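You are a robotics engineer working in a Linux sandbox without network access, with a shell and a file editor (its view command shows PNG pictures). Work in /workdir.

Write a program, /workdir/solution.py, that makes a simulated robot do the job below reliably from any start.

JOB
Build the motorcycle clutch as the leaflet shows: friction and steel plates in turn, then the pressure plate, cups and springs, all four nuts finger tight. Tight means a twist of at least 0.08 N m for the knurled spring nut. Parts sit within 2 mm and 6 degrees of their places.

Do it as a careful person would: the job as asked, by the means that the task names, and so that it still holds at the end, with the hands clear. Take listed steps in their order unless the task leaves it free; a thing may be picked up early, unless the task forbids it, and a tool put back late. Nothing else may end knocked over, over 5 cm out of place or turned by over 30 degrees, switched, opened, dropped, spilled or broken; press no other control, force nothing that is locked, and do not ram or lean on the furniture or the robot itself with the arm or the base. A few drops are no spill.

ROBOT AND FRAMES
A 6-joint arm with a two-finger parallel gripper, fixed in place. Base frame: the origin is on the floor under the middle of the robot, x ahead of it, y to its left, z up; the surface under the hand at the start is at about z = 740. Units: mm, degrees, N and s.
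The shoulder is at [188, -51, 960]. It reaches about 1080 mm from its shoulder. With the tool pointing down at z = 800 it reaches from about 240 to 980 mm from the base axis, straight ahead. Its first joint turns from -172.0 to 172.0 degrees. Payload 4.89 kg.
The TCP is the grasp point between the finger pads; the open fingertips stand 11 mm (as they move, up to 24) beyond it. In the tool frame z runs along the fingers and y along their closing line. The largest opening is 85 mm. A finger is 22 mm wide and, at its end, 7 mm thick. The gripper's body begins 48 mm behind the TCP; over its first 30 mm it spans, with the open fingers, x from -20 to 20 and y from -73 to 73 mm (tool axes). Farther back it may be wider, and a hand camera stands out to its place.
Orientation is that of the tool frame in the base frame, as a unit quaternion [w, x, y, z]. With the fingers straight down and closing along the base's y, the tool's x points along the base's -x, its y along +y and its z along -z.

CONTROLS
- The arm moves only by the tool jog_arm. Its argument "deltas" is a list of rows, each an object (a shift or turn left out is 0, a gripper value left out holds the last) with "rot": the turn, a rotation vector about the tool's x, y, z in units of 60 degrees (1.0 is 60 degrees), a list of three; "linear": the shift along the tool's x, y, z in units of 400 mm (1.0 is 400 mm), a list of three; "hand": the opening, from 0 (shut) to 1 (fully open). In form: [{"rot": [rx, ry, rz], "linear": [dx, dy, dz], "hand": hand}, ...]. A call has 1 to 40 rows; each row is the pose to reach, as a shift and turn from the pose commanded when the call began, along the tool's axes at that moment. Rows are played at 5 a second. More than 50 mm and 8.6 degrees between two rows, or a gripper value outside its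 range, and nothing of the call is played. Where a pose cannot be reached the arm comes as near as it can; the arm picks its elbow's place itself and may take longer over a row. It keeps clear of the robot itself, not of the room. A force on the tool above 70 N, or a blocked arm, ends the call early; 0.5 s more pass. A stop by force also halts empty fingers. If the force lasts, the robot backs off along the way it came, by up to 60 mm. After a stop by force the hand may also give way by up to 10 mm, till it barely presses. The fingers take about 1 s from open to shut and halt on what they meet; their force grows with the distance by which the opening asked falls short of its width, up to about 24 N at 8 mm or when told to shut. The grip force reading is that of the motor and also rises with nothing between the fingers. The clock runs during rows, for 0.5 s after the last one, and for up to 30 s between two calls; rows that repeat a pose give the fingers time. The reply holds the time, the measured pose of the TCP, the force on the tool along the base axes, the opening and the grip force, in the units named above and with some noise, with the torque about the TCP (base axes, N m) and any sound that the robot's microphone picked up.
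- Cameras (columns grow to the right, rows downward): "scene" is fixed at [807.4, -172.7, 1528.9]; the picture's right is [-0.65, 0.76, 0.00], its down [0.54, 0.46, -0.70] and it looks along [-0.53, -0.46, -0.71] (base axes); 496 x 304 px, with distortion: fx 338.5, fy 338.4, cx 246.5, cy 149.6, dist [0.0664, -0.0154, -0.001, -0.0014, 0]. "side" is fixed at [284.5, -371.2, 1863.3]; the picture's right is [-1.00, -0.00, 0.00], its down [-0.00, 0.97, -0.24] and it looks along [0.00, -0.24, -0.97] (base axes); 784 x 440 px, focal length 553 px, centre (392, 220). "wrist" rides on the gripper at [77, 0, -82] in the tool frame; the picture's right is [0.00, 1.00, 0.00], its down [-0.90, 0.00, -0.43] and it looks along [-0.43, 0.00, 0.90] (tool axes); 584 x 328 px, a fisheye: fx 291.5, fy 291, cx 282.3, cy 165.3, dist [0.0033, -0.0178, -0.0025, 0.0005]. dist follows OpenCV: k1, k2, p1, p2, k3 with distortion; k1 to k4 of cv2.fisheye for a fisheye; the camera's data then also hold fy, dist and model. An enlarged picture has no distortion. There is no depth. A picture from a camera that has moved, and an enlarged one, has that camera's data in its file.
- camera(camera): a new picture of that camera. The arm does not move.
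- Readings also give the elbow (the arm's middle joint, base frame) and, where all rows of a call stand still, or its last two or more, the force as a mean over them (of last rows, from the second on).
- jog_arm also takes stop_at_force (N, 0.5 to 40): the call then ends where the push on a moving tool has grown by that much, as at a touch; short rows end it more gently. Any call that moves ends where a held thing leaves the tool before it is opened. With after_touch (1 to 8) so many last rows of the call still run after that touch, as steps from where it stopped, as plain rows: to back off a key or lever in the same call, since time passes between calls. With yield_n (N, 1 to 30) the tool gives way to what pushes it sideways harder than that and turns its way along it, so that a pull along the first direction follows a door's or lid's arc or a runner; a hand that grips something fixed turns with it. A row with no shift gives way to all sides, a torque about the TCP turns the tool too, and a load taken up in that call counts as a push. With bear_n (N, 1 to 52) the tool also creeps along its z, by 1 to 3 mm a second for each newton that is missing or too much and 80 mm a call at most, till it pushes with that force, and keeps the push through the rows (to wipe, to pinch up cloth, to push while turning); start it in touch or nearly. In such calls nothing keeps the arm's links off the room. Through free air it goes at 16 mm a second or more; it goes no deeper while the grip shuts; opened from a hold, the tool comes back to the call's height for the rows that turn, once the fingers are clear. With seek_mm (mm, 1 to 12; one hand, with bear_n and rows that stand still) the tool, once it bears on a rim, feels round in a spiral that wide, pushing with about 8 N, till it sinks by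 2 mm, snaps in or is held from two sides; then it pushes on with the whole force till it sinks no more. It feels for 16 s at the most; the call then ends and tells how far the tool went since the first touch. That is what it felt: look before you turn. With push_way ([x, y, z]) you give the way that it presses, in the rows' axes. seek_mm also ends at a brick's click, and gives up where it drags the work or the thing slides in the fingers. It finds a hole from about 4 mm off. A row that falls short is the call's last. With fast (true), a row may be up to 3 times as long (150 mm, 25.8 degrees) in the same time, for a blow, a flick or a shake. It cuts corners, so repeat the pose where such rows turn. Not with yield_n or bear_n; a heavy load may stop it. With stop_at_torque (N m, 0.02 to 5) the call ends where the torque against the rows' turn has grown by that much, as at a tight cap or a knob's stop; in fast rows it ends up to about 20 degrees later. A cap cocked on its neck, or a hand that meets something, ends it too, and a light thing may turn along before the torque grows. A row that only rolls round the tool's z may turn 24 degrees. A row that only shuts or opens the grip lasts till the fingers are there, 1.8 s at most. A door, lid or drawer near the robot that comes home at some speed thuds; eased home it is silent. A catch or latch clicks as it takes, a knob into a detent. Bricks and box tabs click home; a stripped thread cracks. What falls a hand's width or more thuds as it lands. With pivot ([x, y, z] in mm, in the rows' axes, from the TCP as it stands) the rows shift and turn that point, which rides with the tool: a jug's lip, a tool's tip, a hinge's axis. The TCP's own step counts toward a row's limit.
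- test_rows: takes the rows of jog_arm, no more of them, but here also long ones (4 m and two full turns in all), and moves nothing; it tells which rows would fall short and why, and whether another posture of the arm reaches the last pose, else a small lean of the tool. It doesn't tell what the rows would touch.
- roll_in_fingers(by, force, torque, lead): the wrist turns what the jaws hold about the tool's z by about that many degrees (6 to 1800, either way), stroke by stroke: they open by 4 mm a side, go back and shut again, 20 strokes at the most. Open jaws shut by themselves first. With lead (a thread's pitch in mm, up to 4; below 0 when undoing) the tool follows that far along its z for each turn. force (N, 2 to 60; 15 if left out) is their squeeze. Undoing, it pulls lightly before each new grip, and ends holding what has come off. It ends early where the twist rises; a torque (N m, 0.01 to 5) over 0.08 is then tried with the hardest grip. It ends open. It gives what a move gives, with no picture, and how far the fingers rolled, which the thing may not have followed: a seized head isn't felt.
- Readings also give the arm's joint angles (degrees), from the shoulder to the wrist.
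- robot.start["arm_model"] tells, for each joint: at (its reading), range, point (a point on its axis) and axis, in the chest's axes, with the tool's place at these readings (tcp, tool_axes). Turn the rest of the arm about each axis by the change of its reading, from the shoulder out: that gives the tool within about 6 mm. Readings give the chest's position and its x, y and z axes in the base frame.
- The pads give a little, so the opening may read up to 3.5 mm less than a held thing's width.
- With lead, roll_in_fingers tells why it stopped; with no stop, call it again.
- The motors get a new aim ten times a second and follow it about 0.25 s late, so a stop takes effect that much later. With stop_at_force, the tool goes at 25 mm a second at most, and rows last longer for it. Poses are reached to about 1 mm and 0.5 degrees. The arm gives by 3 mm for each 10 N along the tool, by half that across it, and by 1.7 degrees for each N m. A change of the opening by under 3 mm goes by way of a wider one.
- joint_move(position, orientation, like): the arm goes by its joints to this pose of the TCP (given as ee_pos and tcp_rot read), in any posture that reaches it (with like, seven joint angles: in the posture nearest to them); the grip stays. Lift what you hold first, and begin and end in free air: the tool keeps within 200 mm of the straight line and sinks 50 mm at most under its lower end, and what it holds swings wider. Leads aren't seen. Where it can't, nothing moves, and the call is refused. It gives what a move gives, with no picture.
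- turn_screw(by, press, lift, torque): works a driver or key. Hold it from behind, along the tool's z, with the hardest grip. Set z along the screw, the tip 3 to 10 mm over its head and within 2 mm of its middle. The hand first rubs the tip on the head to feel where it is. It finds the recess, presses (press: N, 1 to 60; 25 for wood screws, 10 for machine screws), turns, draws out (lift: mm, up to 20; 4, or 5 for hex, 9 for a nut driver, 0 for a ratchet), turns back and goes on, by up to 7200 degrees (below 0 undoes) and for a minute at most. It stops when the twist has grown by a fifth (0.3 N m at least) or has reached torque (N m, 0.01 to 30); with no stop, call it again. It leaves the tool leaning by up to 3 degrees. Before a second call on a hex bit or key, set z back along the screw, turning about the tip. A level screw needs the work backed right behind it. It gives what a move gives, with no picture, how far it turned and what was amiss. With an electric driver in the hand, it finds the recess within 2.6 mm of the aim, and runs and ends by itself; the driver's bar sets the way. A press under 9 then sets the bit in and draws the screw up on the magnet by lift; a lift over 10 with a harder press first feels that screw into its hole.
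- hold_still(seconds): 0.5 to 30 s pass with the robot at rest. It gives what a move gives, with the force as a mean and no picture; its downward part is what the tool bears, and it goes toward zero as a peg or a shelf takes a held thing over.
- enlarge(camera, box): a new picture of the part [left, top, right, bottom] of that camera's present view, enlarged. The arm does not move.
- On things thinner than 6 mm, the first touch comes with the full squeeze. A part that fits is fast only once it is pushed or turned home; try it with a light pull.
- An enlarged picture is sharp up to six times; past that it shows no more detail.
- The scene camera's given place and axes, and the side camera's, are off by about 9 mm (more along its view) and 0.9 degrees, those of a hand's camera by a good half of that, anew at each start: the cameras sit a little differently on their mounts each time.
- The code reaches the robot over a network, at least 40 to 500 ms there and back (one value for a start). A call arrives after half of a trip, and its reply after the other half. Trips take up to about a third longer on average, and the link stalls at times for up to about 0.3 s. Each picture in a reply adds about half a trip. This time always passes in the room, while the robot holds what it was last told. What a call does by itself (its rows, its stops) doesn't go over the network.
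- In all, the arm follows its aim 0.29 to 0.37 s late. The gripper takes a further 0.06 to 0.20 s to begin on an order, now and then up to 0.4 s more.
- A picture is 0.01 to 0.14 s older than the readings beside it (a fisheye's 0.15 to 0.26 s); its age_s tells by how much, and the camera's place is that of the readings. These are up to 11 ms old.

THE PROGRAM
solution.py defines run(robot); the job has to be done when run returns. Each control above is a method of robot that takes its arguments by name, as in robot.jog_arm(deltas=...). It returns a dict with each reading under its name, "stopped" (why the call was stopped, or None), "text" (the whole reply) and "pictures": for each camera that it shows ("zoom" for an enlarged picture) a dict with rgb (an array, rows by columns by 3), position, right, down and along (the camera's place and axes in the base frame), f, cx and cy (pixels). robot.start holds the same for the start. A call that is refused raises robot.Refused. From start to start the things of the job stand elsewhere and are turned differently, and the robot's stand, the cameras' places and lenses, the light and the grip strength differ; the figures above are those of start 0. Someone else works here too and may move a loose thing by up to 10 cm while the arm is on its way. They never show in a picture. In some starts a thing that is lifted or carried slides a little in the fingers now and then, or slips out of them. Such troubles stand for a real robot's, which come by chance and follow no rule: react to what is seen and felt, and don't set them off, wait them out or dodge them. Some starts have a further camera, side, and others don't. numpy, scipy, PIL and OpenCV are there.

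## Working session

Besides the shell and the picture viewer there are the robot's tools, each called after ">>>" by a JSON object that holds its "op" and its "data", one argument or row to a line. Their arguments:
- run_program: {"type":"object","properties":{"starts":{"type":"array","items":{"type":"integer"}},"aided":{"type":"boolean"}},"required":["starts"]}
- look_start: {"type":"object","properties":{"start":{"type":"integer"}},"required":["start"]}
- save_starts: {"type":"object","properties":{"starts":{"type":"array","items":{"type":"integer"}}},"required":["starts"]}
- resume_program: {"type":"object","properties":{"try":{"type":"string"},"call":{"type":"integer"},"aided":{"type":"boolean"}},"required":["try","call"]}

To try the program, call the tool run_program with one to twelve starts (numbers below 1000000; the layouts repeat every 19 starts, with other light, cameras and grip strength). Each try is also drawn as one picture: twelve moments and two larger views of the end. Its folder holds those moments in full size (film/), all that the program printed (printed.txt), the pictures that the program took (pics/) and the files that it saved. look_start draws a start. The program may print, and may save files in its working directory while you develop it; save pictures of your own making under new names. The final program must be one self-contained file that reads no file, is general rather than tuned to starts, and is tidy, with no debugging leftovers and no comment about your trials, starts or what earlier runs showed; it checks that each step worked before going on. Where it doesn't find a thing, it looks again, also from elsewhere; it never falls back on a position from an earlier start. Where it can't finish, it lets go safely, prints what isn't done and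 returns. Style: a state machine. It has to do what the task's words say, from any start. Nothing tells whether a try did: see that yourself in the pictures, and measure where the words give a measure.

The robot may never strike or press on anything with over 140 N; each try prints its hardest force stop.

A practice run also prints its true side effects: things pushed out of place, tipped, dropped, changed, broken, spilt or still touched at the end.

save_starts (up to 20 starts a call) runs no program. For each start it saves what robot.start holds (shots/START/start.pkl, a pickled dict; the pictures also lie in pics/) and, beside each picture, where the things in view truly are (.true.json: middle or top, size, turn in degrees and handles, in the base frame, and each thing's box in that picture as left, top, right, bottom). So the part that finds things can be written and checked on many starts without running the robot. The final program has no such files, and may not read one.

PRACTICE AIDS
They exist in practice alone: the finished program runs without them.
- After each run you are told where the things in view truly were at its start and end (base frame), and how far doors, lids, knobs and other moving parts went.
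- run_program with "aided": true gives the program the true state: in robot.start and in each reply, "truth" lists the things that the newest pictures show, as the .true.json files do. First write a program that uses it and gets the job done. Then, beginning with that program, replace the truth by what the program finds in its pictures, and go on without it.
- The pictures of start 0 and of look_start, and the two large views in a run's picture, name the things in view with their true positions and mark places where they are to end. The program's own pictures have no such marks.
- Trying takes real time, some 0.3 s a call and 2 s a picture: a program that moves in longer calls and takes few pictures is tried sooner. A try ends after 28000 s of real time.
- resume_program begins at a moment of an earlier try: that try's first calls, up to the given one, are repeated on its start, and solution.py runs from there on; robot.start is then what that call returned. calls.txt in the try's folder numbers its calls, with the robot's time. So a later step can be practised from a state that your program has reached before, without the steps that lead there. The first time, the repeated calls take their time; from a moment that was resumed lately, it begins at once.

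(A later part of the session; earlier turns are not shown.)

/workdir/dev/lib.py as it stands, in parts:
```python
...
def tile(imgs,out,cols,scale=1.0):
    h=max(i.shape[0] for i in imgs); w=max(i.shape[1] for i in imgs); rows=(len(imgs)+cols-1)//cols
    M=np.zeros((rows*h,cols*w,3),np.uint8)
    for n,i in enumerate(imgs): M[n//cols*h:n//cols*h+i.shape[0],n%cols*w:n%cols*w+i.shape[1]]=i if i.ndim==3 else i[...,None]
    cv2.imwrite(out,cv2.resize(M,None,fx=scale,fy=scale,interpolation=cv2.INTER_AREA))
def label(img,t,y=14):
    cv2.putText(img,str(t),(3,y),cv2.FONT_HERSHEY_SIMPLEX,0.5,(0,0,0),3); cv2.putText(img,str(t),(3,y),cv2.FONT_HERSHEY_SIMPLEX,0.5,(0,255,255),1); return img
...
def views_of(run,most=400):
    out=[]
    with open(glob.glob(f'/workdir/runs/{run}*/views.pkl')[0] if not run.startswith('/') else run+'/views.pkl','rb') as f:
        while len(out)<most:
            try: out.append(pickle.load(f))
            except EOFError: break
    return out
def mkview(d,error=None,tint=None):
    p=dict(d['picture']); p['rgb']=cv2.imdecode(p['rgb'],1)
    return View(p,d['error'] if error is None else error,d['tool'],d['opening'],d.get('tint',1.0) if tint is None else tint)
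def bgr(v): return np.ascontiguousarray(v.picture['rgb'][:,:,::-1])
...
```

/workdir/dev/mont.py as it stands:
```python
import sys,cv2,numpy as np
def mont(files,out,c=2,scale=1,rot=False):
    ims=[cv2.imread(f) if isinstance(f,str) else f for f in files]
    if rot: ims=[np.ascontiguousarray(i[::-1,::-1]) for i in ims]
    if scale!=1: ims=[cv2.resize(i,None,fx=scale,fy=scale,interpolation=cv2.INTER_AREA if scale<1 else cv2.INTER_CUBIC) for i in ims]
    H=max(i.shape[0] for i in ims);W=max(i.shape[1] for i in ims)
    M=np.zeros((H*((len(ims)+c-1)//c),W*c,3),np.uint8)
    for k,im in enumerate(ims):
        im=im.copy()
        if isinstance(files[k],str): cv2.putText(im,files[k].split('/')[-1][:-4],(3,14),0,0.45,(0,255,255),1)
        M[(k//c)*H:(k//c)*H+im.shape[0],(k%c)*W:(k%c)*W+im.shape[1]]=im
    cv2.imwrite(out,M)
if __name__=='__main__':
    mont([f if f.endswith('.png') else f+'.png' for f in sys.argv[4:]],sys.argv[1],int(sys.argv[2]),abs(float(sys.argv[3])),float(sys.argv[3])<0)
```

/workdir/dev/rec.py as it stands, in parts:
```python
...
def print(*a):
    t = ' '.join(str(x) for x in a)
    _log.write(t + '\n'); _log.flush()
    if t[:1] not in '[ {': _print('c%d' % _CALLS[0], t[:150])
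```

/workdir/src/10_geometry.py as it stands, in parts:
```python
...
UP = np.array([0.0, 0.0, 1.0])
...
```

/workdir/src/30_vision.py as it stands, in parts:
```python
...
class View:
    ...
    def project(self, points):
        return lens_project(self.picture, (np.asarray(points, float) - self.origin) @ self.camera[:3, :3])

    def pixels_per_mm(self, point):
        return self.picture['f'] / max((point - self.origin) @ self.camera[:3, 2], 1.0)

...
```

```bash
cd /workdir; awk '/DROP/{p=1} p' runs/021_start1/log.txt | grep -v "fit see_held\|fit pick\|release\|\] carry\|\] insert" | cut -c1-230 | head -230
```

```text
DROP #9 cup at (-22.1 -21.9 99.0 y-0.0 t0.0)
carry: slipped (forced)
[c428 t807] recover 
[c428 t807] search 
   sits cup (0.2 0.3 2.1 y0.0 t0.2) a0.35 c0.13
   sits cup (-1.3 -0.0 -4.0 y0.0 t0.2) a0.34 c0.29
   sits cup (0.5 -0.1 2.7 y0.0 t0.0) a0.31 c0.20
   strays [array([-23.,  -5.,  70.]), array([-22., -22.,  82.]), array([-22.,  22.,  82.]), array([ 22., -22.,  82.])]
[c430 t809] search 
[c430 t809] examine cup [-23.  -5.  70.]
   stance cup (-25.7 2.2 69.9 y-6.3 t89.0) low 57.2
   examined 0.41 0.57
[c436 t821] pick lean 40 sq 0 open 38.0 low 0
[c444 t846] set_aside lean 35 to (271.9 18.4 7.0 y62.4 t20.3)
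   lowered True [ 0.07 -0.85  1.16] [-0.2 -0.4  0.6]
[c447 t852] inspect #9 cup (271.9 18.4 7.0 y62.4 t20.3)
[c450 t856] examine cup [275.  20.  16.]
   stance cup (273.1 17.8 4.2 y-8.9 t1.1) low 4.0
   examined 0.89 0.86
[c456 t866] pick lean 0 sq 1 open 38.0 low 0
   lowered True [-1.3   0.45 -1.18] [-0.5 -1.2  0. ]
[c478 t910] check 
   sits cup (-0.1 0.0 0.4 y0.0 t0.1) a0.75 c0.69
[c481 t913] inspect #10 cup (-66.5 -90.6 0.0 y0.1 t0.1)
[c483 t916] pick lean 0 sq 1 open 38.0 low 0
   lowered True [-0.27  0.9   0.63] [-0.2  0.3 -0.2]
[c508 t965] check 
   sits cup (0.2 -0.3 0.4 y-0.0 t0.2) a0.74 c0.86
[c511 t968] inspect #11 cup (50.9 -106.5 -0.0 y0.1 t0.0)
[c513 t971] pick lean 0 sq 1 open 38.0 low 0
   lowered True [-0.47  0.54  1.1 ] [-0.4  0.5 -0.3]
[c542 t1024] check 
   sits cup (0.1 0.4 0.4 y0.0 t0.4) a0.83 c0.91
[c545 t1027] inspect #12 spring (85.6 15.3 0.0 y0.1 t0.1)
[c547 t1030] pick lean 0 sq 0 open 27.6 low 0
DROP #12 spring at (64.2 125.8 88.7 y4.4 t0.4)
carry: slipped (forced)
[c558 t1073] recover 
[c558 t1073] search 
   strays [array([ 90., 195.,  10.])]
[c560 t1075] search 
[c560 t1075] examine spring [ 90. 195.  10.]
   stance spring (91.4 209.5 3.6 y-13.5 t78.2) low -4.0
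   examined 0.79 0.29
[c566 t1088] pick lean 35 sq 0 open 27.6 low 0
[c581 t1121] set_aside lean 40 to (40.1 145.9 0.3 y-15.3 t3.5)
   lowered True [-0.06  0.99  1.91] [-0.5  1.7  1.7]
[c584 t1128] inspect #12 spring (40.1 145.9 0.3 y-15.3 t3.5)
[c587 t1132] examine spring [ 40. 145.  15.]
   stance spring (39.4 147.2 -0.2 y1.1 t0.8) low -0.1
   examined 0.65 0.76
[c593 t1148] pick lean 0 sq 1 open 27.6 low 0
   lowered True [-0.57 -0.5  -0.32] [ 0.8 -0.1 -1.5]
[c629 t1213] check 
   sits spring (-0.1 0.0 -0.8 y0.0 t0.0) a0.77 c0.88
[c632 t1216] inspect #13 spring (-86.3 114.8 0.1 y0.1 t0.1)
[c634 t1219] pick lean 0 sq 1 open 27.6 low 0
   lowered True [-0.36  0.53 -0.56] [ 0.3  0.8 -0.4]
[c655 t1260] check 
   sits spring (0.2 0.1 1.5 y-0.0 t0.0) a0.82 c1.00
[c658 t1263] inspect #14 spring (-13.0 233.1 0.0 y0.1 t0.0)
[c660 t1266] pick lean 0 sq 1 open 27.6 low 0
DROP #14 spring at (-17.7 90.2 103.3 y-32.2 t2.3)
carry: slipped (forced)
[c674 t1293] recover 
[c674 t1293] search 
   sits spring (0.1 -0.3 1.9 y0.0 t0.1) a0.40 c0.00
   sits spring (-0.7 -0.1 -5.2 y-0.0 t0.2) a0.44 c0.00
   strays [array([-16., 151.,  10.])]
[c676 t1295] search 
[c676 t1295] examine spring [-16. 151.  10.]
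   stance spring (-17.2 165.8 5.8 y6.9 t86.6) low -1.9
   examined 0.81 0.07
[c682 t1308] pick lean 40 sq 0 open 23.6 low 0
[c693 t1339] set_aside lean 50 to (-20.0 205.0 31.3 y-29.0 t179.9)
   lowered True [ 0.67 -0.47  0.26] [-0.7  0.3 -0.4]
[c696 t1345] inspect #14 spring (-20.0 205.0 31.3 y-29.0 t179.9)
[c699 t1350] examine spring [-20. 205.  16.]
   stance spring (-19.5 203.6 -1.7 y-2.2 t2.2) low -1.8
   examined 0.59 0.65
[c705 t1361] pick lean 0 sq 1 open 27.6 low 0
   lowered True [ 0.38  0.09 -1.71] [-0.4  0.5 -0.3]
[c729 t1406] check 
   sits spring (-0.2 0.1 1.2 y-0.0 t0.1) a0.78 c1.00
[c732 t1409] inspect #15 spring (37.0 244.1 0.0 y0.1 t0.0)
[c734 t1412] pick lean 0 sq 1 open 27.6 low 0
DROP #15 spring at (37.2 144.8 102.7 y-5.7 t1.7)
carry: slipped (forced)
[c751 t1444] recover 
[c751 t1444] search 
   strays [array([ 47., 208.,  10.])]
[c753 t1446] search 
[c753 t1446] examine spring [ 47. 208.  10.]
   stance spring (52.3 222.6 4.5 y-69.9 t82.2) low -3.1
   examined 0.77 0.25
[c759 t1458] pick lean 35 sq 0 open 27.6 low 0
[c770 t1487] set_aside lean 45 to (274.4 100.0 3.6 y37.8 t2.2)
   lowered True [-1.08 -0.15  1.8 ] [ 0.4 -0.3  0.1]
[c773 t1494] inspect #15 spring (274.4 100.0 3.6 y37.8 t2.2)
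[c776 t1498] examine spring [275. 100.  19.]
   stance spring (273.9 99.9 2.2 y2.5 t0.9) low 2.3
   examined 0.66 0.69
[c782 t1508] pick lean 0 sq 1 open 27.6 low 0
   lowered True [-0.68 -0.54  0.25] [-0.6 -0.3  0.2]
[c805 t1551] check 
   sits spring (0.1 -0.0 0.8 y0.0 t0.0) a0.77 c1.00
[c808 t1554] inspect #16 nut (-34.9 87.3 -0.0 y0.1 t0.0)
[c810 t1557] pick lean 0 sq 0 open 30.4 low 0
DROP #16 nut at (-0.0 185.0 57.0 y9.9 t0.3)
carry: slipped (forced)
[c821 t1592] recover 
[c821 t1592] search 
[c823 t1594] inspect #16 nut (-6.4 183.6 -0.0 y0.1 t0.0)
[c825 t1598] examine nut [ -6. 184.   6.]
   stance nut (-9.7 180.2 9.8 y3.2 t88.7) low 0.7
   examined 1.25 0.55
[c831 t1611] pick lean 35 sq 0 open 30.4 low 0
[c839 t1631] set_aside lean 20 to (271.7 178.8 9.3 y-16.5 t34.9)
   lowered True [-1.65  1.92 -0.4 ] [-0.2  0.3  1.5]
[c842 t1638] inspect #16 nut (271.7 178.8 9.3 y-16.5 t34.9)
[c845 t1642] examine nut [275. 180.  14.]
   stance nut (271.5 182.0 4.0 y-8.8 t2.3) low 3.7
   examined 0.99 0.76
[c851 t1652] pick lean 0 sq 1 open 30.4 low 0
   lowered True [ 0.4   0.21 -2.2 ] [ 0.3 -0.2 -0.3]
[c867 t1685] tighten 
{'stopped': 'the grip shut on nothing', 'time_s': 1706.0, 'ee_pos': [273.3, -566.4, 848.5], 'contact_force': [0.6, 0.8, 0.1], 'mean force': [-0.06, -0.03, 0.14], 'ft_torque': [0.02, 0.0, 0.02], 'grip_width': 0.1, 'grip_force': 32.
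[c868 t1706] check 
   sits nut (-0.5 0.1 -11.9 y0.0 t0.1) a0.57 c0.00
   sits nut (-0.5 -0.0 -11.6 y0.0 t0.1) a0.59 c0.00
check: the nut does not sit in its place
[c873 t1712] recover 
[c873 t1712] search 
   sits nut (-0.3 0.1 -8.6 y0.0 t0.0) a0.41 c0.00
   sits nut (0.0 0.2 -3.0 y0.0 t0.0) a0.55 c0.00
   sits nut (0.1 0.2 -10.1 y-0.0 t0.0) a0.39 c0.00
   sits nut (-0.1 0.3 -11.5 y-0.0 t0.1) a0.34 c0.00
   strays [array([-9., 41., 70.]), array([22., 22., 82.]), array([ 22., -22.,  82.]), array([-22.,  22.,  82.]), array([-22., -22.,  82.])]
[c875 t1714] search 
[c875 t1714] examine nut [-9. 41. 70.]
   stance nut (-8.8 42.4 59.9 y-4.9 t2.4) low 59.5
   examined 1.30 0.74
[c881 t1725] pick lean 0 sq 1 open 30.4 low 0
   lowered True [ 0.12 -0.17  0.73] [-2.8  2.1  0.6]
[c896 t1756] tighten 
{'stopped': None, 'time_s': 1819.1, 'ee_pos': [232.9, -568.6, 847.6], 'contact_force': [0.7, -0.5, 0.8], 'mean force': [0.02, -0.11, -0.01], 'ft_torque': [0.0, 0.0, 0.0], 'grip_width': 28.1, 'grip_force': 0.1, 'fingers rolled': 10
{'stopped': None, 'time_s': 1879.9, 'ee_pos': [232.8, -568.6, 846.6], 'contact_force': [-0.3, 0.1, 1.1], 'mean force': [-0.03, -0.06, 0.06], 'ft_torque': [-0.03, 0.02, -0.03], 'grip_width': 28.1, 'grip_force': 0.0, 'fingers rolled
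{'stopped': 'the twist at the wrist rose to the torque asked for', 'time_s': 1913.6, 'ee_pos': [232.8, -568.6, 846.7], 'contact_force': [0.0, 0.2, 0.6], 'mean force': [0.23, 0.02, -0.13], 'ft_torque': [0.02, 0.01, 0.0], 'grip_widt
[c899 t1914] check 
   sits nut (-0.1 -0.1 -0.4 y0.0 t0.0) a0.62 c0.80
[c902 t1917] inspect #17 nut (-13.3 126.4 -0.0 y0.1 t0.0)
[c904 t1920] pick lean 0 sq 1 open 30.4 low 0
   lowered True [-0.3   0.23  0.31] [ 4.1 -0.4 -0.8]
[c920 t1949] tighten 
{'stopped': None, 'time_s': 2012.1, 'ee_pos': [276.9, -568.4, 847.5], 'contact_force': [0.6, 0.3, 0.2], 'mean force': [-0.06, -0.16, -0.18], 'ft_torque': [-0.04, 0.01, 0.03], 'grip_width': 28.9, 'grip_force': 0.1, 'fingers rolled'
{'stopped': None, 'time_s': 2073.3, 'ee_pos': [276.7, -568.4, 845.7], 'contact_force': [-0.4, 0.6, -0.7], 'mean force': [0.12, 0.14, 0.19], 'ft_torque': [0.0, 0.01, -0.05], 'grip_width': 28.5, 'grip_force': 0.1, 'fingers rolled': 
{'stopped': 'the twist at the wrist rose to the torque asked for', 'time_s': 2107.9, 'ee_pos': [276.1, -567.9, 845.4], 'contact_force': [-0.5, -0.5, 1.0], 'mean force': [-0.18, 0.16, 0.03], 'ft_torque': [-0.02, 0.01, 0.04], 'grip_
[c923 t2108] check 
   sits nut (-0.1 0.1 -0.3 y-0.0 t0.0) a0.91 c0.79
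[c926 t2111] inspect #18 nut (-54.1 158.9 -0.0 y0.1 t0.0)
[c928 t2114] pick lean 0 sq 1 open 30.4 low 0
   lowered True [ 0.25 -0.44  0.12] [0.  0.6 0.3]
[c948 t2150] tighten 
{'stopped': None, 'time_s': 2213.5, 'ee_pos': [232.9, -612.2, 849.2], 'contact_force': [-0.9, 0.2, 0.4], 'mean force': [-0.01, -0.02, 0.11], 'ft_torque': [0.02, -0.01, 0.01], 'grip_width': 28.8, 'grip_force': 0.1, 'fingers rolled'
{'stopped': None, 'time_s': 2275.3, 'ee_pos': [233.1, -611.7, 847.7], 'contact_force': [0.0, -0.2, -0.1], 'mean force': [-0.44, 0.01, 0.13], 'ft_torque': [0.02, -0.01, -0.02], 'grip_width': 28.3, 'grip_force': 0.0, 'fingers rolled
{'stopped': 'the twist at the wrist rose to the torque asked for', 'time_s': 2306.1, 'ee_pos': [232.3, -611.9, 847.7], 'contact_force': [0.2, 0.1, 0.6], 'mean force': [-0.18, 0.13, -0.07], 'ft_torque': [0.01, 0.01, -0.03], 'grip_w
[c951 t2306] check 
   sits nut (0.0 -0.1 -0.6 y0.0 t0.1) a0.82 c1.00
[c954 t2309] inspect #19 nut (-193.1 258.4 -0.0 y0.1 t0.0)
[c956 t2313] pick lean 10 sq 0 open 30.4 low 0
DROP #19 nut at (-58.8 175.5 78.5 y28.7 t0.1)
carry: slipped (forced)
[c966 t2336] recover 
[c966 t2336] search 
[c968 t2338] inspect #19 nut (-81.1 188.2 -0.0 y0.1 t0.0)
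[c970 t2343] examine nut [-81. 188.   6.]
   stance nut (-85.4 193.1 10.5 y39.3 t90.0) low 1.4
   examined 1.24 0.59
[c976 t2358] pick lean 35 sq 0 open 30.4 low 0
[c984 t2380] set_aside lean 20 to (18.2 168.0 6.0 y-10.0 t35.1)
   lowered True [-2.64 -1.41 -1.2 ] [-0.1 -0.2  0.2]
[c987 t2387] inspect #19 nut (18.2 168.0 6.0 y-10.0 t35.1)
[c990 t2391] examine nut [ 20. 165.  11.]
   stance nut (14.1 169.7 0.3 y6.7 t3.2) low -0.2
   examined 1.35 0.63
[c996 t2404] pick lean 0 sq 1 open 30.4 low 0
   lowered True [ 0.94  0.03 -1.96] [-2.7 -1.   0.9]
[c1012 t2437] tighten 
{'stopped': 'the grip shut on nothing', 'time_s': 2468.0, 'ee_pos': [276.0, -612.3, 848.8], 'contact_force': [0.4, 0.0, -0.2], 'mean force': [-1.78, -1.25, 3.95], 'ft_torque': [0.02, 0.02, 0.01], 'grip_width': 0.0, 'grip_force': 3
[c1013 t2468] check 
   sits nut (0.0 0.2 -3.2 y-0.0 t0.1) a0.75 c1.00
   sits nut (0.0 0.2 -3.1 y-0.0 t0.1) a0.73 c1.00
   caught (21.9 -21.7 72.6 y-0.0 t0.1) 0.4041861509413589
[c1018 t2474] grip_nut_again 
[c1023 t2487] tighten 
{'stopped': None, 'time_s': 2551.5, 'ee_pos': [277.1, -611.7, 842.9], 'contact_force': [-0.1, 0.4, -0.1], 'mean force': [-0.13, 0.0, -0.42], 'ft_torque': [0.01, 0.0, -0.01], 'grip_width': 28.3, 'grip_force': 0.0, 'fingers rolled':
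{'stopped': None, 'time_s': 2612.9, 'ee_pos': [277.3, -611.8, 843.3], 'contact_force': [0.4, 0.2, 0.0], 'mean force': [-0.13, -0.17, 0.19], 'ft_torque': [0.0, 0.04, 0.03], 'grip_width': 28.3, 'grip_force': 0.1, 'fingers rolled': 9
{'stopped': None, 'time_s': 2674.3, 'ee_pos': [276.6, -612.4, 843.7], 'contact_force': [-0.8, 0.3, 0.0], 'mean force': [-0.11, 0.14, 0.07], 'ft_torque': [-0.01, 0.02, 0.03], 'grip_width': 28.3, 'grip_force': 0.2, 'fingers rolled':
{'stopped': None, 'time_s': 2734.5, 'ee_pos': [276.5, -611.9, 845.5], 'contact_force': [0.5, 0.0, -0.4], 'mean force': [0.07, 0.09, -0.08], 'ft_torque': [-0.01, 0.01, 0.01], 'grip_width': 28.3, 'grip_force': 0.1, 'fingers rolled':
{'stopped': 'the grip shut on nothing', 'time_s': 2775.2, 'ee_pos': [273.9, -613.0, 849.1], 'contact_force': [0.3, 0.0, -0.1], 'mean force': [-0.06, -0.08, 0.39], 'ft_torque': [-0.02, 0.03, -0.01], 'grip_width': 0.0, 'grip_force':
[c1028 t2775] check 
   sits nut (0.0 0.0 -2.1 y0.0 t0.0) a0.70 c0.75
   sits nut (-0.2 0.0 -2.3 y0.0 t0.0) a0.71 c1.00
   caught (21.7 -21.8 73.4 y0.0 t0.0) 0.3647086133642308
[c1033 t2781] grip_nut_again 
[c1038 t2795] tighten 
{'stopped': None, 'time_s': 2859.3, 'ee_pos': [277.2, -612.1, 843.0], 'contact_force': [-0.1, -0.5, 0.6], 'mean force': [0.0, 0.07, 0.0], 'ft_torque': [0.02, 0.01, -0.01], 'grip_width': 28.2, 'grip_force': 0.0, 'fingers rolled': 1
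{'stopped': None, 'time_s': 2920.6, 'ee_pos': [277.1, -612.8, 845.5], 'contact_force': [0.6, 0.3, -0.3], 'mean force': [0.09, -0.1, 0.13], 'ft_torque': [0.01, -0.03, -0.02], 'grip_width': 28.2, 'grip_force': 0.0, 'fingers rolled':
{'stopped': None, 'time_s': 2986.6, 'ee_pos': [277.1, -611.9, 845.5], 'contact_force': [-0.3, 0.9, -0.2], 'mean force': [-0.04, -0.01, 0.02], 'ft_torque': [0.0, -0.02, -0.01], 'grip_width': 28.2, 'grip_force': 0.1, 'fingers rolled
{'stopped': 'the grip shut on nothing', 'time_s': 3038.4, 'ee_pos': [277.9, -609.4, 848.7], 'contact_force': [0.0, -0.4, 1.0], 'mean force': [0.33, 0.45, 1.15], 'ft_torque': [-0.01, 0.01, -0.01], 'grip_width': 0.0, 'grip_force': 3
[c1042 t3038] check 
   sits nut (-0.5 -0.4 -1.6 y0.0 t0.1) a0.78 c1.00
   sits nut (-0.2 -0.2 -2.6 y0.0 t0.1) a0.66 c0.12
check: the nut does not sit in its place
[c1047 t3044] recover 
[c1047 t3044] search 
   sits nut (-0.2 -0.3 -2.2 y-0.0 t0.1) a0.67 c0.52
   strays [array([ 18., -20.,  70.]), array([ 22., -22.,  82.])]
[c1049 t3047] search 
[c1049 t3047] examine nut [ 18. -20.  70.]
   stance nut (21.6 -22.4 73.2 y-10.9 t0.3) low 73.1
   examined 1.02 0.60
[c1055 t3058] pick lean 10 sq 0 open 30.4 low 0
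[c1065 t3108] set_aside lean 10 to (-0.0 145.0 0.1 y0.1 t0.5)
   lowered True [ 0.17 -0.19  0.48] [-0.1  1.3 -0.1]
[c1068 t3115] inspect #19 nut (-0.0 145.0 0.1 y0.1 t0.5)
[c1071 t3120] examine nut [  0. 145.   6.]
   stance nut (0.1 145.3 0.7 y-0.9 t1.4) low 0.5
   examined 1.42 0.67
[c1077 t3132] pick lean 0 sq 1 open 30.4 low 0
```

```bash
cd /workdir; awk '/c1077/{p=1} p' runs/021_start1/log.txt | grep -v "fit see_held\|fit pick\|release\|\] carry\|\] insert" | sed "s/'contact_force.*'grip_width/'grip_width/" | cut -c1-260; echo =====;  awk '/DROP #18/{p=1} p' runs/021_start2/log.txt | grep -v "fit see_held\|fit pick\|release\|\] carry\|\] insert" | sed "s/'contact_force.*'grip_width/'grip_width/" | cut -c1-260
```

```text
[c1077 t3132] pick lean 0 sq 1 open 30.4 low 0
   lowered True [ 0.17 -0.79 -3.05] [-0.3 -0.3 -0.5]
[c1094 t3165] tighten 
{'stopped': None, 'time_s': 3230.0, 'ee_pos': [276.4, -612.2, 845.9], 'grip_width': 29.0, 'grip_force': 0.0, 'fingers rolled': 1010.0, 'strokes': 6}
{'stopped': 'the grip shut on nothing', 'time_s': 3274.5, 'ee_pos': [278.7, -609.8, 849.0], 'grip_width': 0.0, 'grip_force': 32.2, 'fingers rolled': 360.0, 'strokes': 3}
[c1096 t3274] check 
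   sits nut (0.3 0.2 -1.6 y0.0 t0.1) a0.74 c1.00
   sits nut (0.3 0.2 -1.6 y0.0 t0.1) a0.75 c1.00
   caught (22.2 -21.7 74.0 y0.0 t0.1) 0.3474624825786562
[c1101 t3280] grip_nut_again 
[c1106 t3294] tighten 
{'stopped': 'the grip shut on nothing', 'time_s': 3360.4, 'ee_pos': [274.6, -613.1, 849.0], 'grip_width': 0.0, 'grip_force': 32.0, 'fingers rolled': 1010.0, 'strokes': 6}
[c1107 t3360] check 
   sits nut (0.2 0.2 -1.1 y0.0 t0.0) a0.69 c0.71
   sits nut (0.1 0.1 -2.4 y-0.0 t0.0) a0.72 c1.00
   caught (22.0 -21.7 73.3 y-0.0 t0.0) 0.3573580791046805
[c1112 t3366] grip_nut_again 
[c1118 t3381] tighten 
{'stopped': None, 'time_s': 3450.6, 'ee_pos': [277.0, -612.2, 846.0], 'grip_width': 28.6, 'grip_force': 0.1, 'fingers rolled': 1190.0, 'strokes': 7}
{'stopped': 'the grip shut on nothing', 'time_s': 3466.9, 'ee_pos': [275.3, -615.9, 850.6], 'grip_width': 0.0, 'grip_force': 32.1, 'fingers rolled': 0.0, 'strokes': 0}
[c1120 t3467] check 
   sits nut (-0.2 -0.1 -1.9 y0.0 t0.1) a0.72 c1.00
   sits nut (-0.3 -0.3 -2.8 y0.0 t0.1) a0.69 c0.17
check: the nut does not sit in its place
[c1125 t3473] recover 
[c1125 t3473] search 
   sits nut (-0.2 -0.2 -2.4 y0.0 t0.1) a0.61 c0.04
   strays [array([ 22., -22.,  82.])]
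[c1127 t3476] search 
[c1127 t3476] examine nut [ 22. -22.  82.]
   stance nut (21.7 -22.1 73.2 y2.8 t0.6) low 73.1
   examined 0.93 0.64
[c1133 t3487] pick lean 10 sq 0 open 30.4 low 0
[c1141 t3535] set_aside lean 10 to (-0.0 145.0 0.0 y-0.2 t0.1)
   lowered True [-0.73  0.4   0.22] [ 0.9  0.4 -0.1]
[c1144 t3542] inspect #19 nut (-0.0 145.0 0.0 y-0.2 t0.1)
[c1147 t3546] examine nut [  0. 145.   6.]
   stance nut (-0.4 145.8 1.0 y0.1 t1.6) low 0.8
   examined 1.44 0.66
[c1153 t3559] pick lean 0 sq 1 open 30.4 low 0
   lowered True [ 0.63 -0.24 -1.33] [-0.4 -0.3  1.2]
[c1170 t3593] tighten 
{'stopped': 'the grip shut on nothing', 'time_s': 3615.1, 'ee_pos': [274.8, -616.1, 851.6], 'grip_width': 0.0, 'grip_force': 32.0, 'fingers rolled': 290.0, 'strokes': 2}
[c1171 t3615] check 
   sits nut (-0.4 0.1 -13.1 y-0.0 t0.1) a0.46 c0.00
   sits nut (-0.3 0.1 -12.1 y-0.0 t0.1) a0.49 c0.00
check: the nut does not sit in its place
[c1176 t3621] recover 
[c1176 t3621] search 
   strays [array([  6., -51.,  70.])]
[c1178 t3624] search 
[c1178 t3624] examine nut [  6. -51.  70.]
   stance nut (4.9 -51.5 59.8 y-1.1 t2.2) low 59.5
   examined 0.87 0.77
[c1184 t3635] pick lean 0 sq 1 open 30.4 low 0
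   lowered True [0.61 0.1  0.42] [1.4 1.  0.2]
[c1200 t3667] tighten 
{'stopped': None, 'time_s': 3730.5, 'ee_pos': [276.9, -612.5, 850.1], 'grip_width': 28.3, 'grip_force': 0.1, 'fingers rolled': 1060.0, 'strokes': 7}
{'stopped': 'the grip shut on nothing', 'time_s': 3812.9, 'ee_pos': [275.8, -613.9, 851.8], 'grip_width': 0.0, 'grip_force': 31.8, 'fingers rolled': 682.0, 'strokes': 6}
[c1202 t3813] check 
   sits nut (0.1 0.0 0.8 y-0.0 t0.1) a0.91 c1.00
   sits nut (0.1 0.0 0.7 y-0.0 t0.0) a0.93 c1.00
   caught (22.0 -21.8 76.3 y-0.0 t0.0) 0.6316740836237588
[c1207 t3818] grip_nut_again 
[c1212 t3830] tighten 
{'stopped': 'the twist at the wrist rose to the torque asked for', 'time_s': 3867.0, 'ee_pos': [276.8, -612.1, 846.3], 'grip_width': 28.7, 'grip_force': 0.1, 'fingers rolled': 415.0, 'strokes': 5}
[c1213 t3867] check 
   sits nut (-0.1 -0.0 -0.2 y0.0 t0.0) a0.94 c0.42
[c1216 t3870] retreat 
the clutch is built
END t3874 seated 20 cpu 412 wall 3563
=====
DROP #18 nut at (-21.9 21.9 98.8 y0.0 t0.0)
carry: slipped (forced)
[c732 t1803] recover 
[c732 t1803] search 
   sits nut (-0.1 -0.0 -2.0 y0.0 t0.0) a0.44 c0.00
   sits nut (-0.1 -0.3 0.1 y0.0 t0.1) a0.36 c0.00
   strays [array([-22.,  22.,  82.]), array([22., 22., 82.])]
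[c734 t1805] search 
[c734 t1805] examine nut [-22.  22.  82.]
   stance nut (-22.8 39.7 60.7 y-0.8 t4.7) low 60.0
   examined 1.41 0.74
[c740 t1820] pick lean 0 sq 1 open 30.4 low 0
   lowered True [-0.26 -0.31 -1.78] [-0.3  0.9  0.2]
[c756 t1853] tighten 
{'stopped': 'the grip shut on nothing', 'time_s': 1874.5, 'ee_pos': [182.8, -717.8, 849.0], 'grip_width': 0.0, 'grip_force': 25.1, 'fingers rolled': 150.0, 'strokes': 2}
[c757 t1874] check 
   sits nut (0.4 -0.1 -9.1 y0.0 t0.0) a0.55 c0.00
   sits nut (0.1 0.5 0.5 y0.0 t0.1) a0.53 c0.00
check: the nut does not sit in its place
[c762 t1881] recover 
[c762 t1881] search 
   sits nut (-0.3 0.0 -6.3 y-0.0 t0.0) a0.42 c0.00
   sits nut (-0.2 -0.2 0.5 y0.0 t0.1) a0.26 c0.00
   strays [array([-22.,  57.,  70.]), array([-22.,  22.,  82.]), array([22., 22., 82.])]
[c764 t1884] search 
[c764 t1884] examine nut [-22.  57.  70.]
   stance nut (-20.3 56.2 60.2 y-0.9 t1.9) low 59.9
   examined 1.53 0.74
[c770 t1896] pick lean 0 sq 1 open 30.4 low 0
   lowered True [0.1  0.13 0.11] [ 0.4 -0.3  0.3]
[c785 t1926] tighten 
{'stopped': None, 'time_s': 1991.4, 'ee_pos': [183.4, -717.8, 846.6], 'grip_width': 28.8, 'grip_force': 0.1, 'fingers rolled': 1190.0, 'strokes': 7}
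{'stopped': None, 'time_s': 2055.1, 'ee_pos': [183.6, -718.1, 844.8], 'grip_width': 28.8, 'grip_force': 0.1, 'fingers rolled': 900.0, 'strokes': 6}
{'stopped': 'the twist at the wrist rose to the torque asked for', 'time_s': 2078.9, 'ee_pos': [183.8, -717.7, 845.0], 'grip_width': 28.8, 'grip_force': 0.0, 'fingers rolled': 80.0, 'strokes': 3}
[c788 t2079] check 
   sits nut (0.1 -0.1 -0.9 y-0.0 t0.0) a0.87 c0.62
[c791 t2082] inspect #19 nut (-221.5 265.0 0.0 y0.1 t0.0)
[c793 t2087] pick lean 20 sq 0 open 30.4 low 0
DROP #19 nut at (-257.8 101.9 51.3 y10.1 t0.1)
carry: slipped (forced)
[c803 t2111] recover 
[c803 t2111] search 
[c805 t2113] inspect #19 nut (-237.3 177.7 3.5 y0.1 t0.0)
[c807 t2117] examine nut [-237.  178.   10.]
   stance nut (-237.6 176.9 4.1 y7.8 t2.7) low 3.7
   examined 1.26 0.69
[c814 t2133] pick lean 20 sq 0 open 30.4 low 0
[c823 t2154] set_aside lean 20 to (-275.0 20.0 3.5 y0.2 t0.2)
   lowered True [-1.41  0.94  0.7 ] [ 0.  -0.1  3.5]
[c827 t2162] inspect #19 nut (-275.0 20.0 3.5 y0.2 t0.2)
[c830 t2166] examine nut [-275.   20.   10.]
   stance nut (-276.5 21.4 4.0 y2.1 t2.1) low 3.7
   examined 1.46 0.74
[c837 t2186] pick lean 0 sq 1 open 30.4 low 0
   lowered True [-0.04 -0.29 -0.06] [-0.2  0.2  0.4]
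[c853 t2217] tighten 
{'stopped': None, 'time_s': 2282.6, 'ee_pos': [226.6, -718.1, 847.5], 'grip_width': 28.8, 'grip_force': 0.1, 'fingers rolled': 1060.0, 'strokes': 7}
{'stopped': None, 'time_s': 2345.0, 'ee_pos': [226.4, -717.3, 845.1], 'grip_width': 28.8, 'grip_force': 0.1, 'fingers rolled': 900.0, 'strokes': 6}
{'stopped': 'the twist at the wrist rose to the torque asked for', 'time_s': 2379.9, 'ee_pos': [226.6, -718.0, 844.3], 'grip_width': 28.3, 'grip_force': 0.0, 'fingers rolled': 206.0, 'strokes': 4}
[c856 t2380] check 
   sits nut (-0.0 -0.2 -0.5 y-0.0 t0.1) a0.85 c0.08
[c859 t2383] retreat 
the clutch is built
END t2386 seated 20 cpu 204 wall 1784
```

```bash
cd /workdir/dev; cat > t33.py <<'EOF'
from lib import *
D=views_of('021_start1',1000); ims=[]
for d in D:
    S=d['state']
    if S and S['part'] and S['part']['kind']=='nut' and d['tag'] in ('pick','examine'): print(d['n'],d['tag'],round(d['t']),end='; ')
for d in D:
    S=d['state']
    if S and S['part'] and S['part']['kind']=='nut' and (d['tag']=='pick' or d['tag']=='examine' and (1598<d['t']<1612 or 2343<d['t']<2358)):
        v=mkview(d); im=bgr(v); c=v.project(S['part']['frame'][:3,3]+6*UP); s=v.pixels_per_mm(S['part']['frame'][:3,3])*(15 if d['tag']=='pick' else 22)
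        im=cv2.getRectSubPix(im,(int(2*s),int(2*s)),tuple(map(float,c))); ims.append(label(cv2.resize(im,(300,300),interpolation=cv2.INTER_CUBIC),'%d %s t%d'%(d['n'],d['tag'],d['t'])))
tile(ims,'/workdir/v/a.png',6)
EOF
python3 t33.py
```

```text
155 pick 1573; 158 examine 1603; 159 examine 1608; 160 examine 1611; 162 examine 1646; 163 examine 1649; 164 examine 1652; 165 pick 1659; 171 examine 1719; 172 examine 1722; 173 examine 1725; 174 pick 1734; 179 pick 1924; 184 pick 2118; 189 pick 2320; 192 examine 2349; 193 examine 2354; 194 examine 2358; 196 examine 2396; 197 examine 2401; 198 examine 2404; 199 pick 2410; 209 examine 3052; 210 examine 3055; 211 examine 3058; 213 examine 3123; 214 examine 3129; 215 examine 3132; 216 pick 3137; 226 examine 3481; 227 examine 3484; 228 examine 3487; 230 examine 3550; 231 examine 3556; 232 examine 3559; 233 pick 3565; 239 examine 3628; 240 examine 3631; 241 examine 3635; 242 pick 3643; 
```

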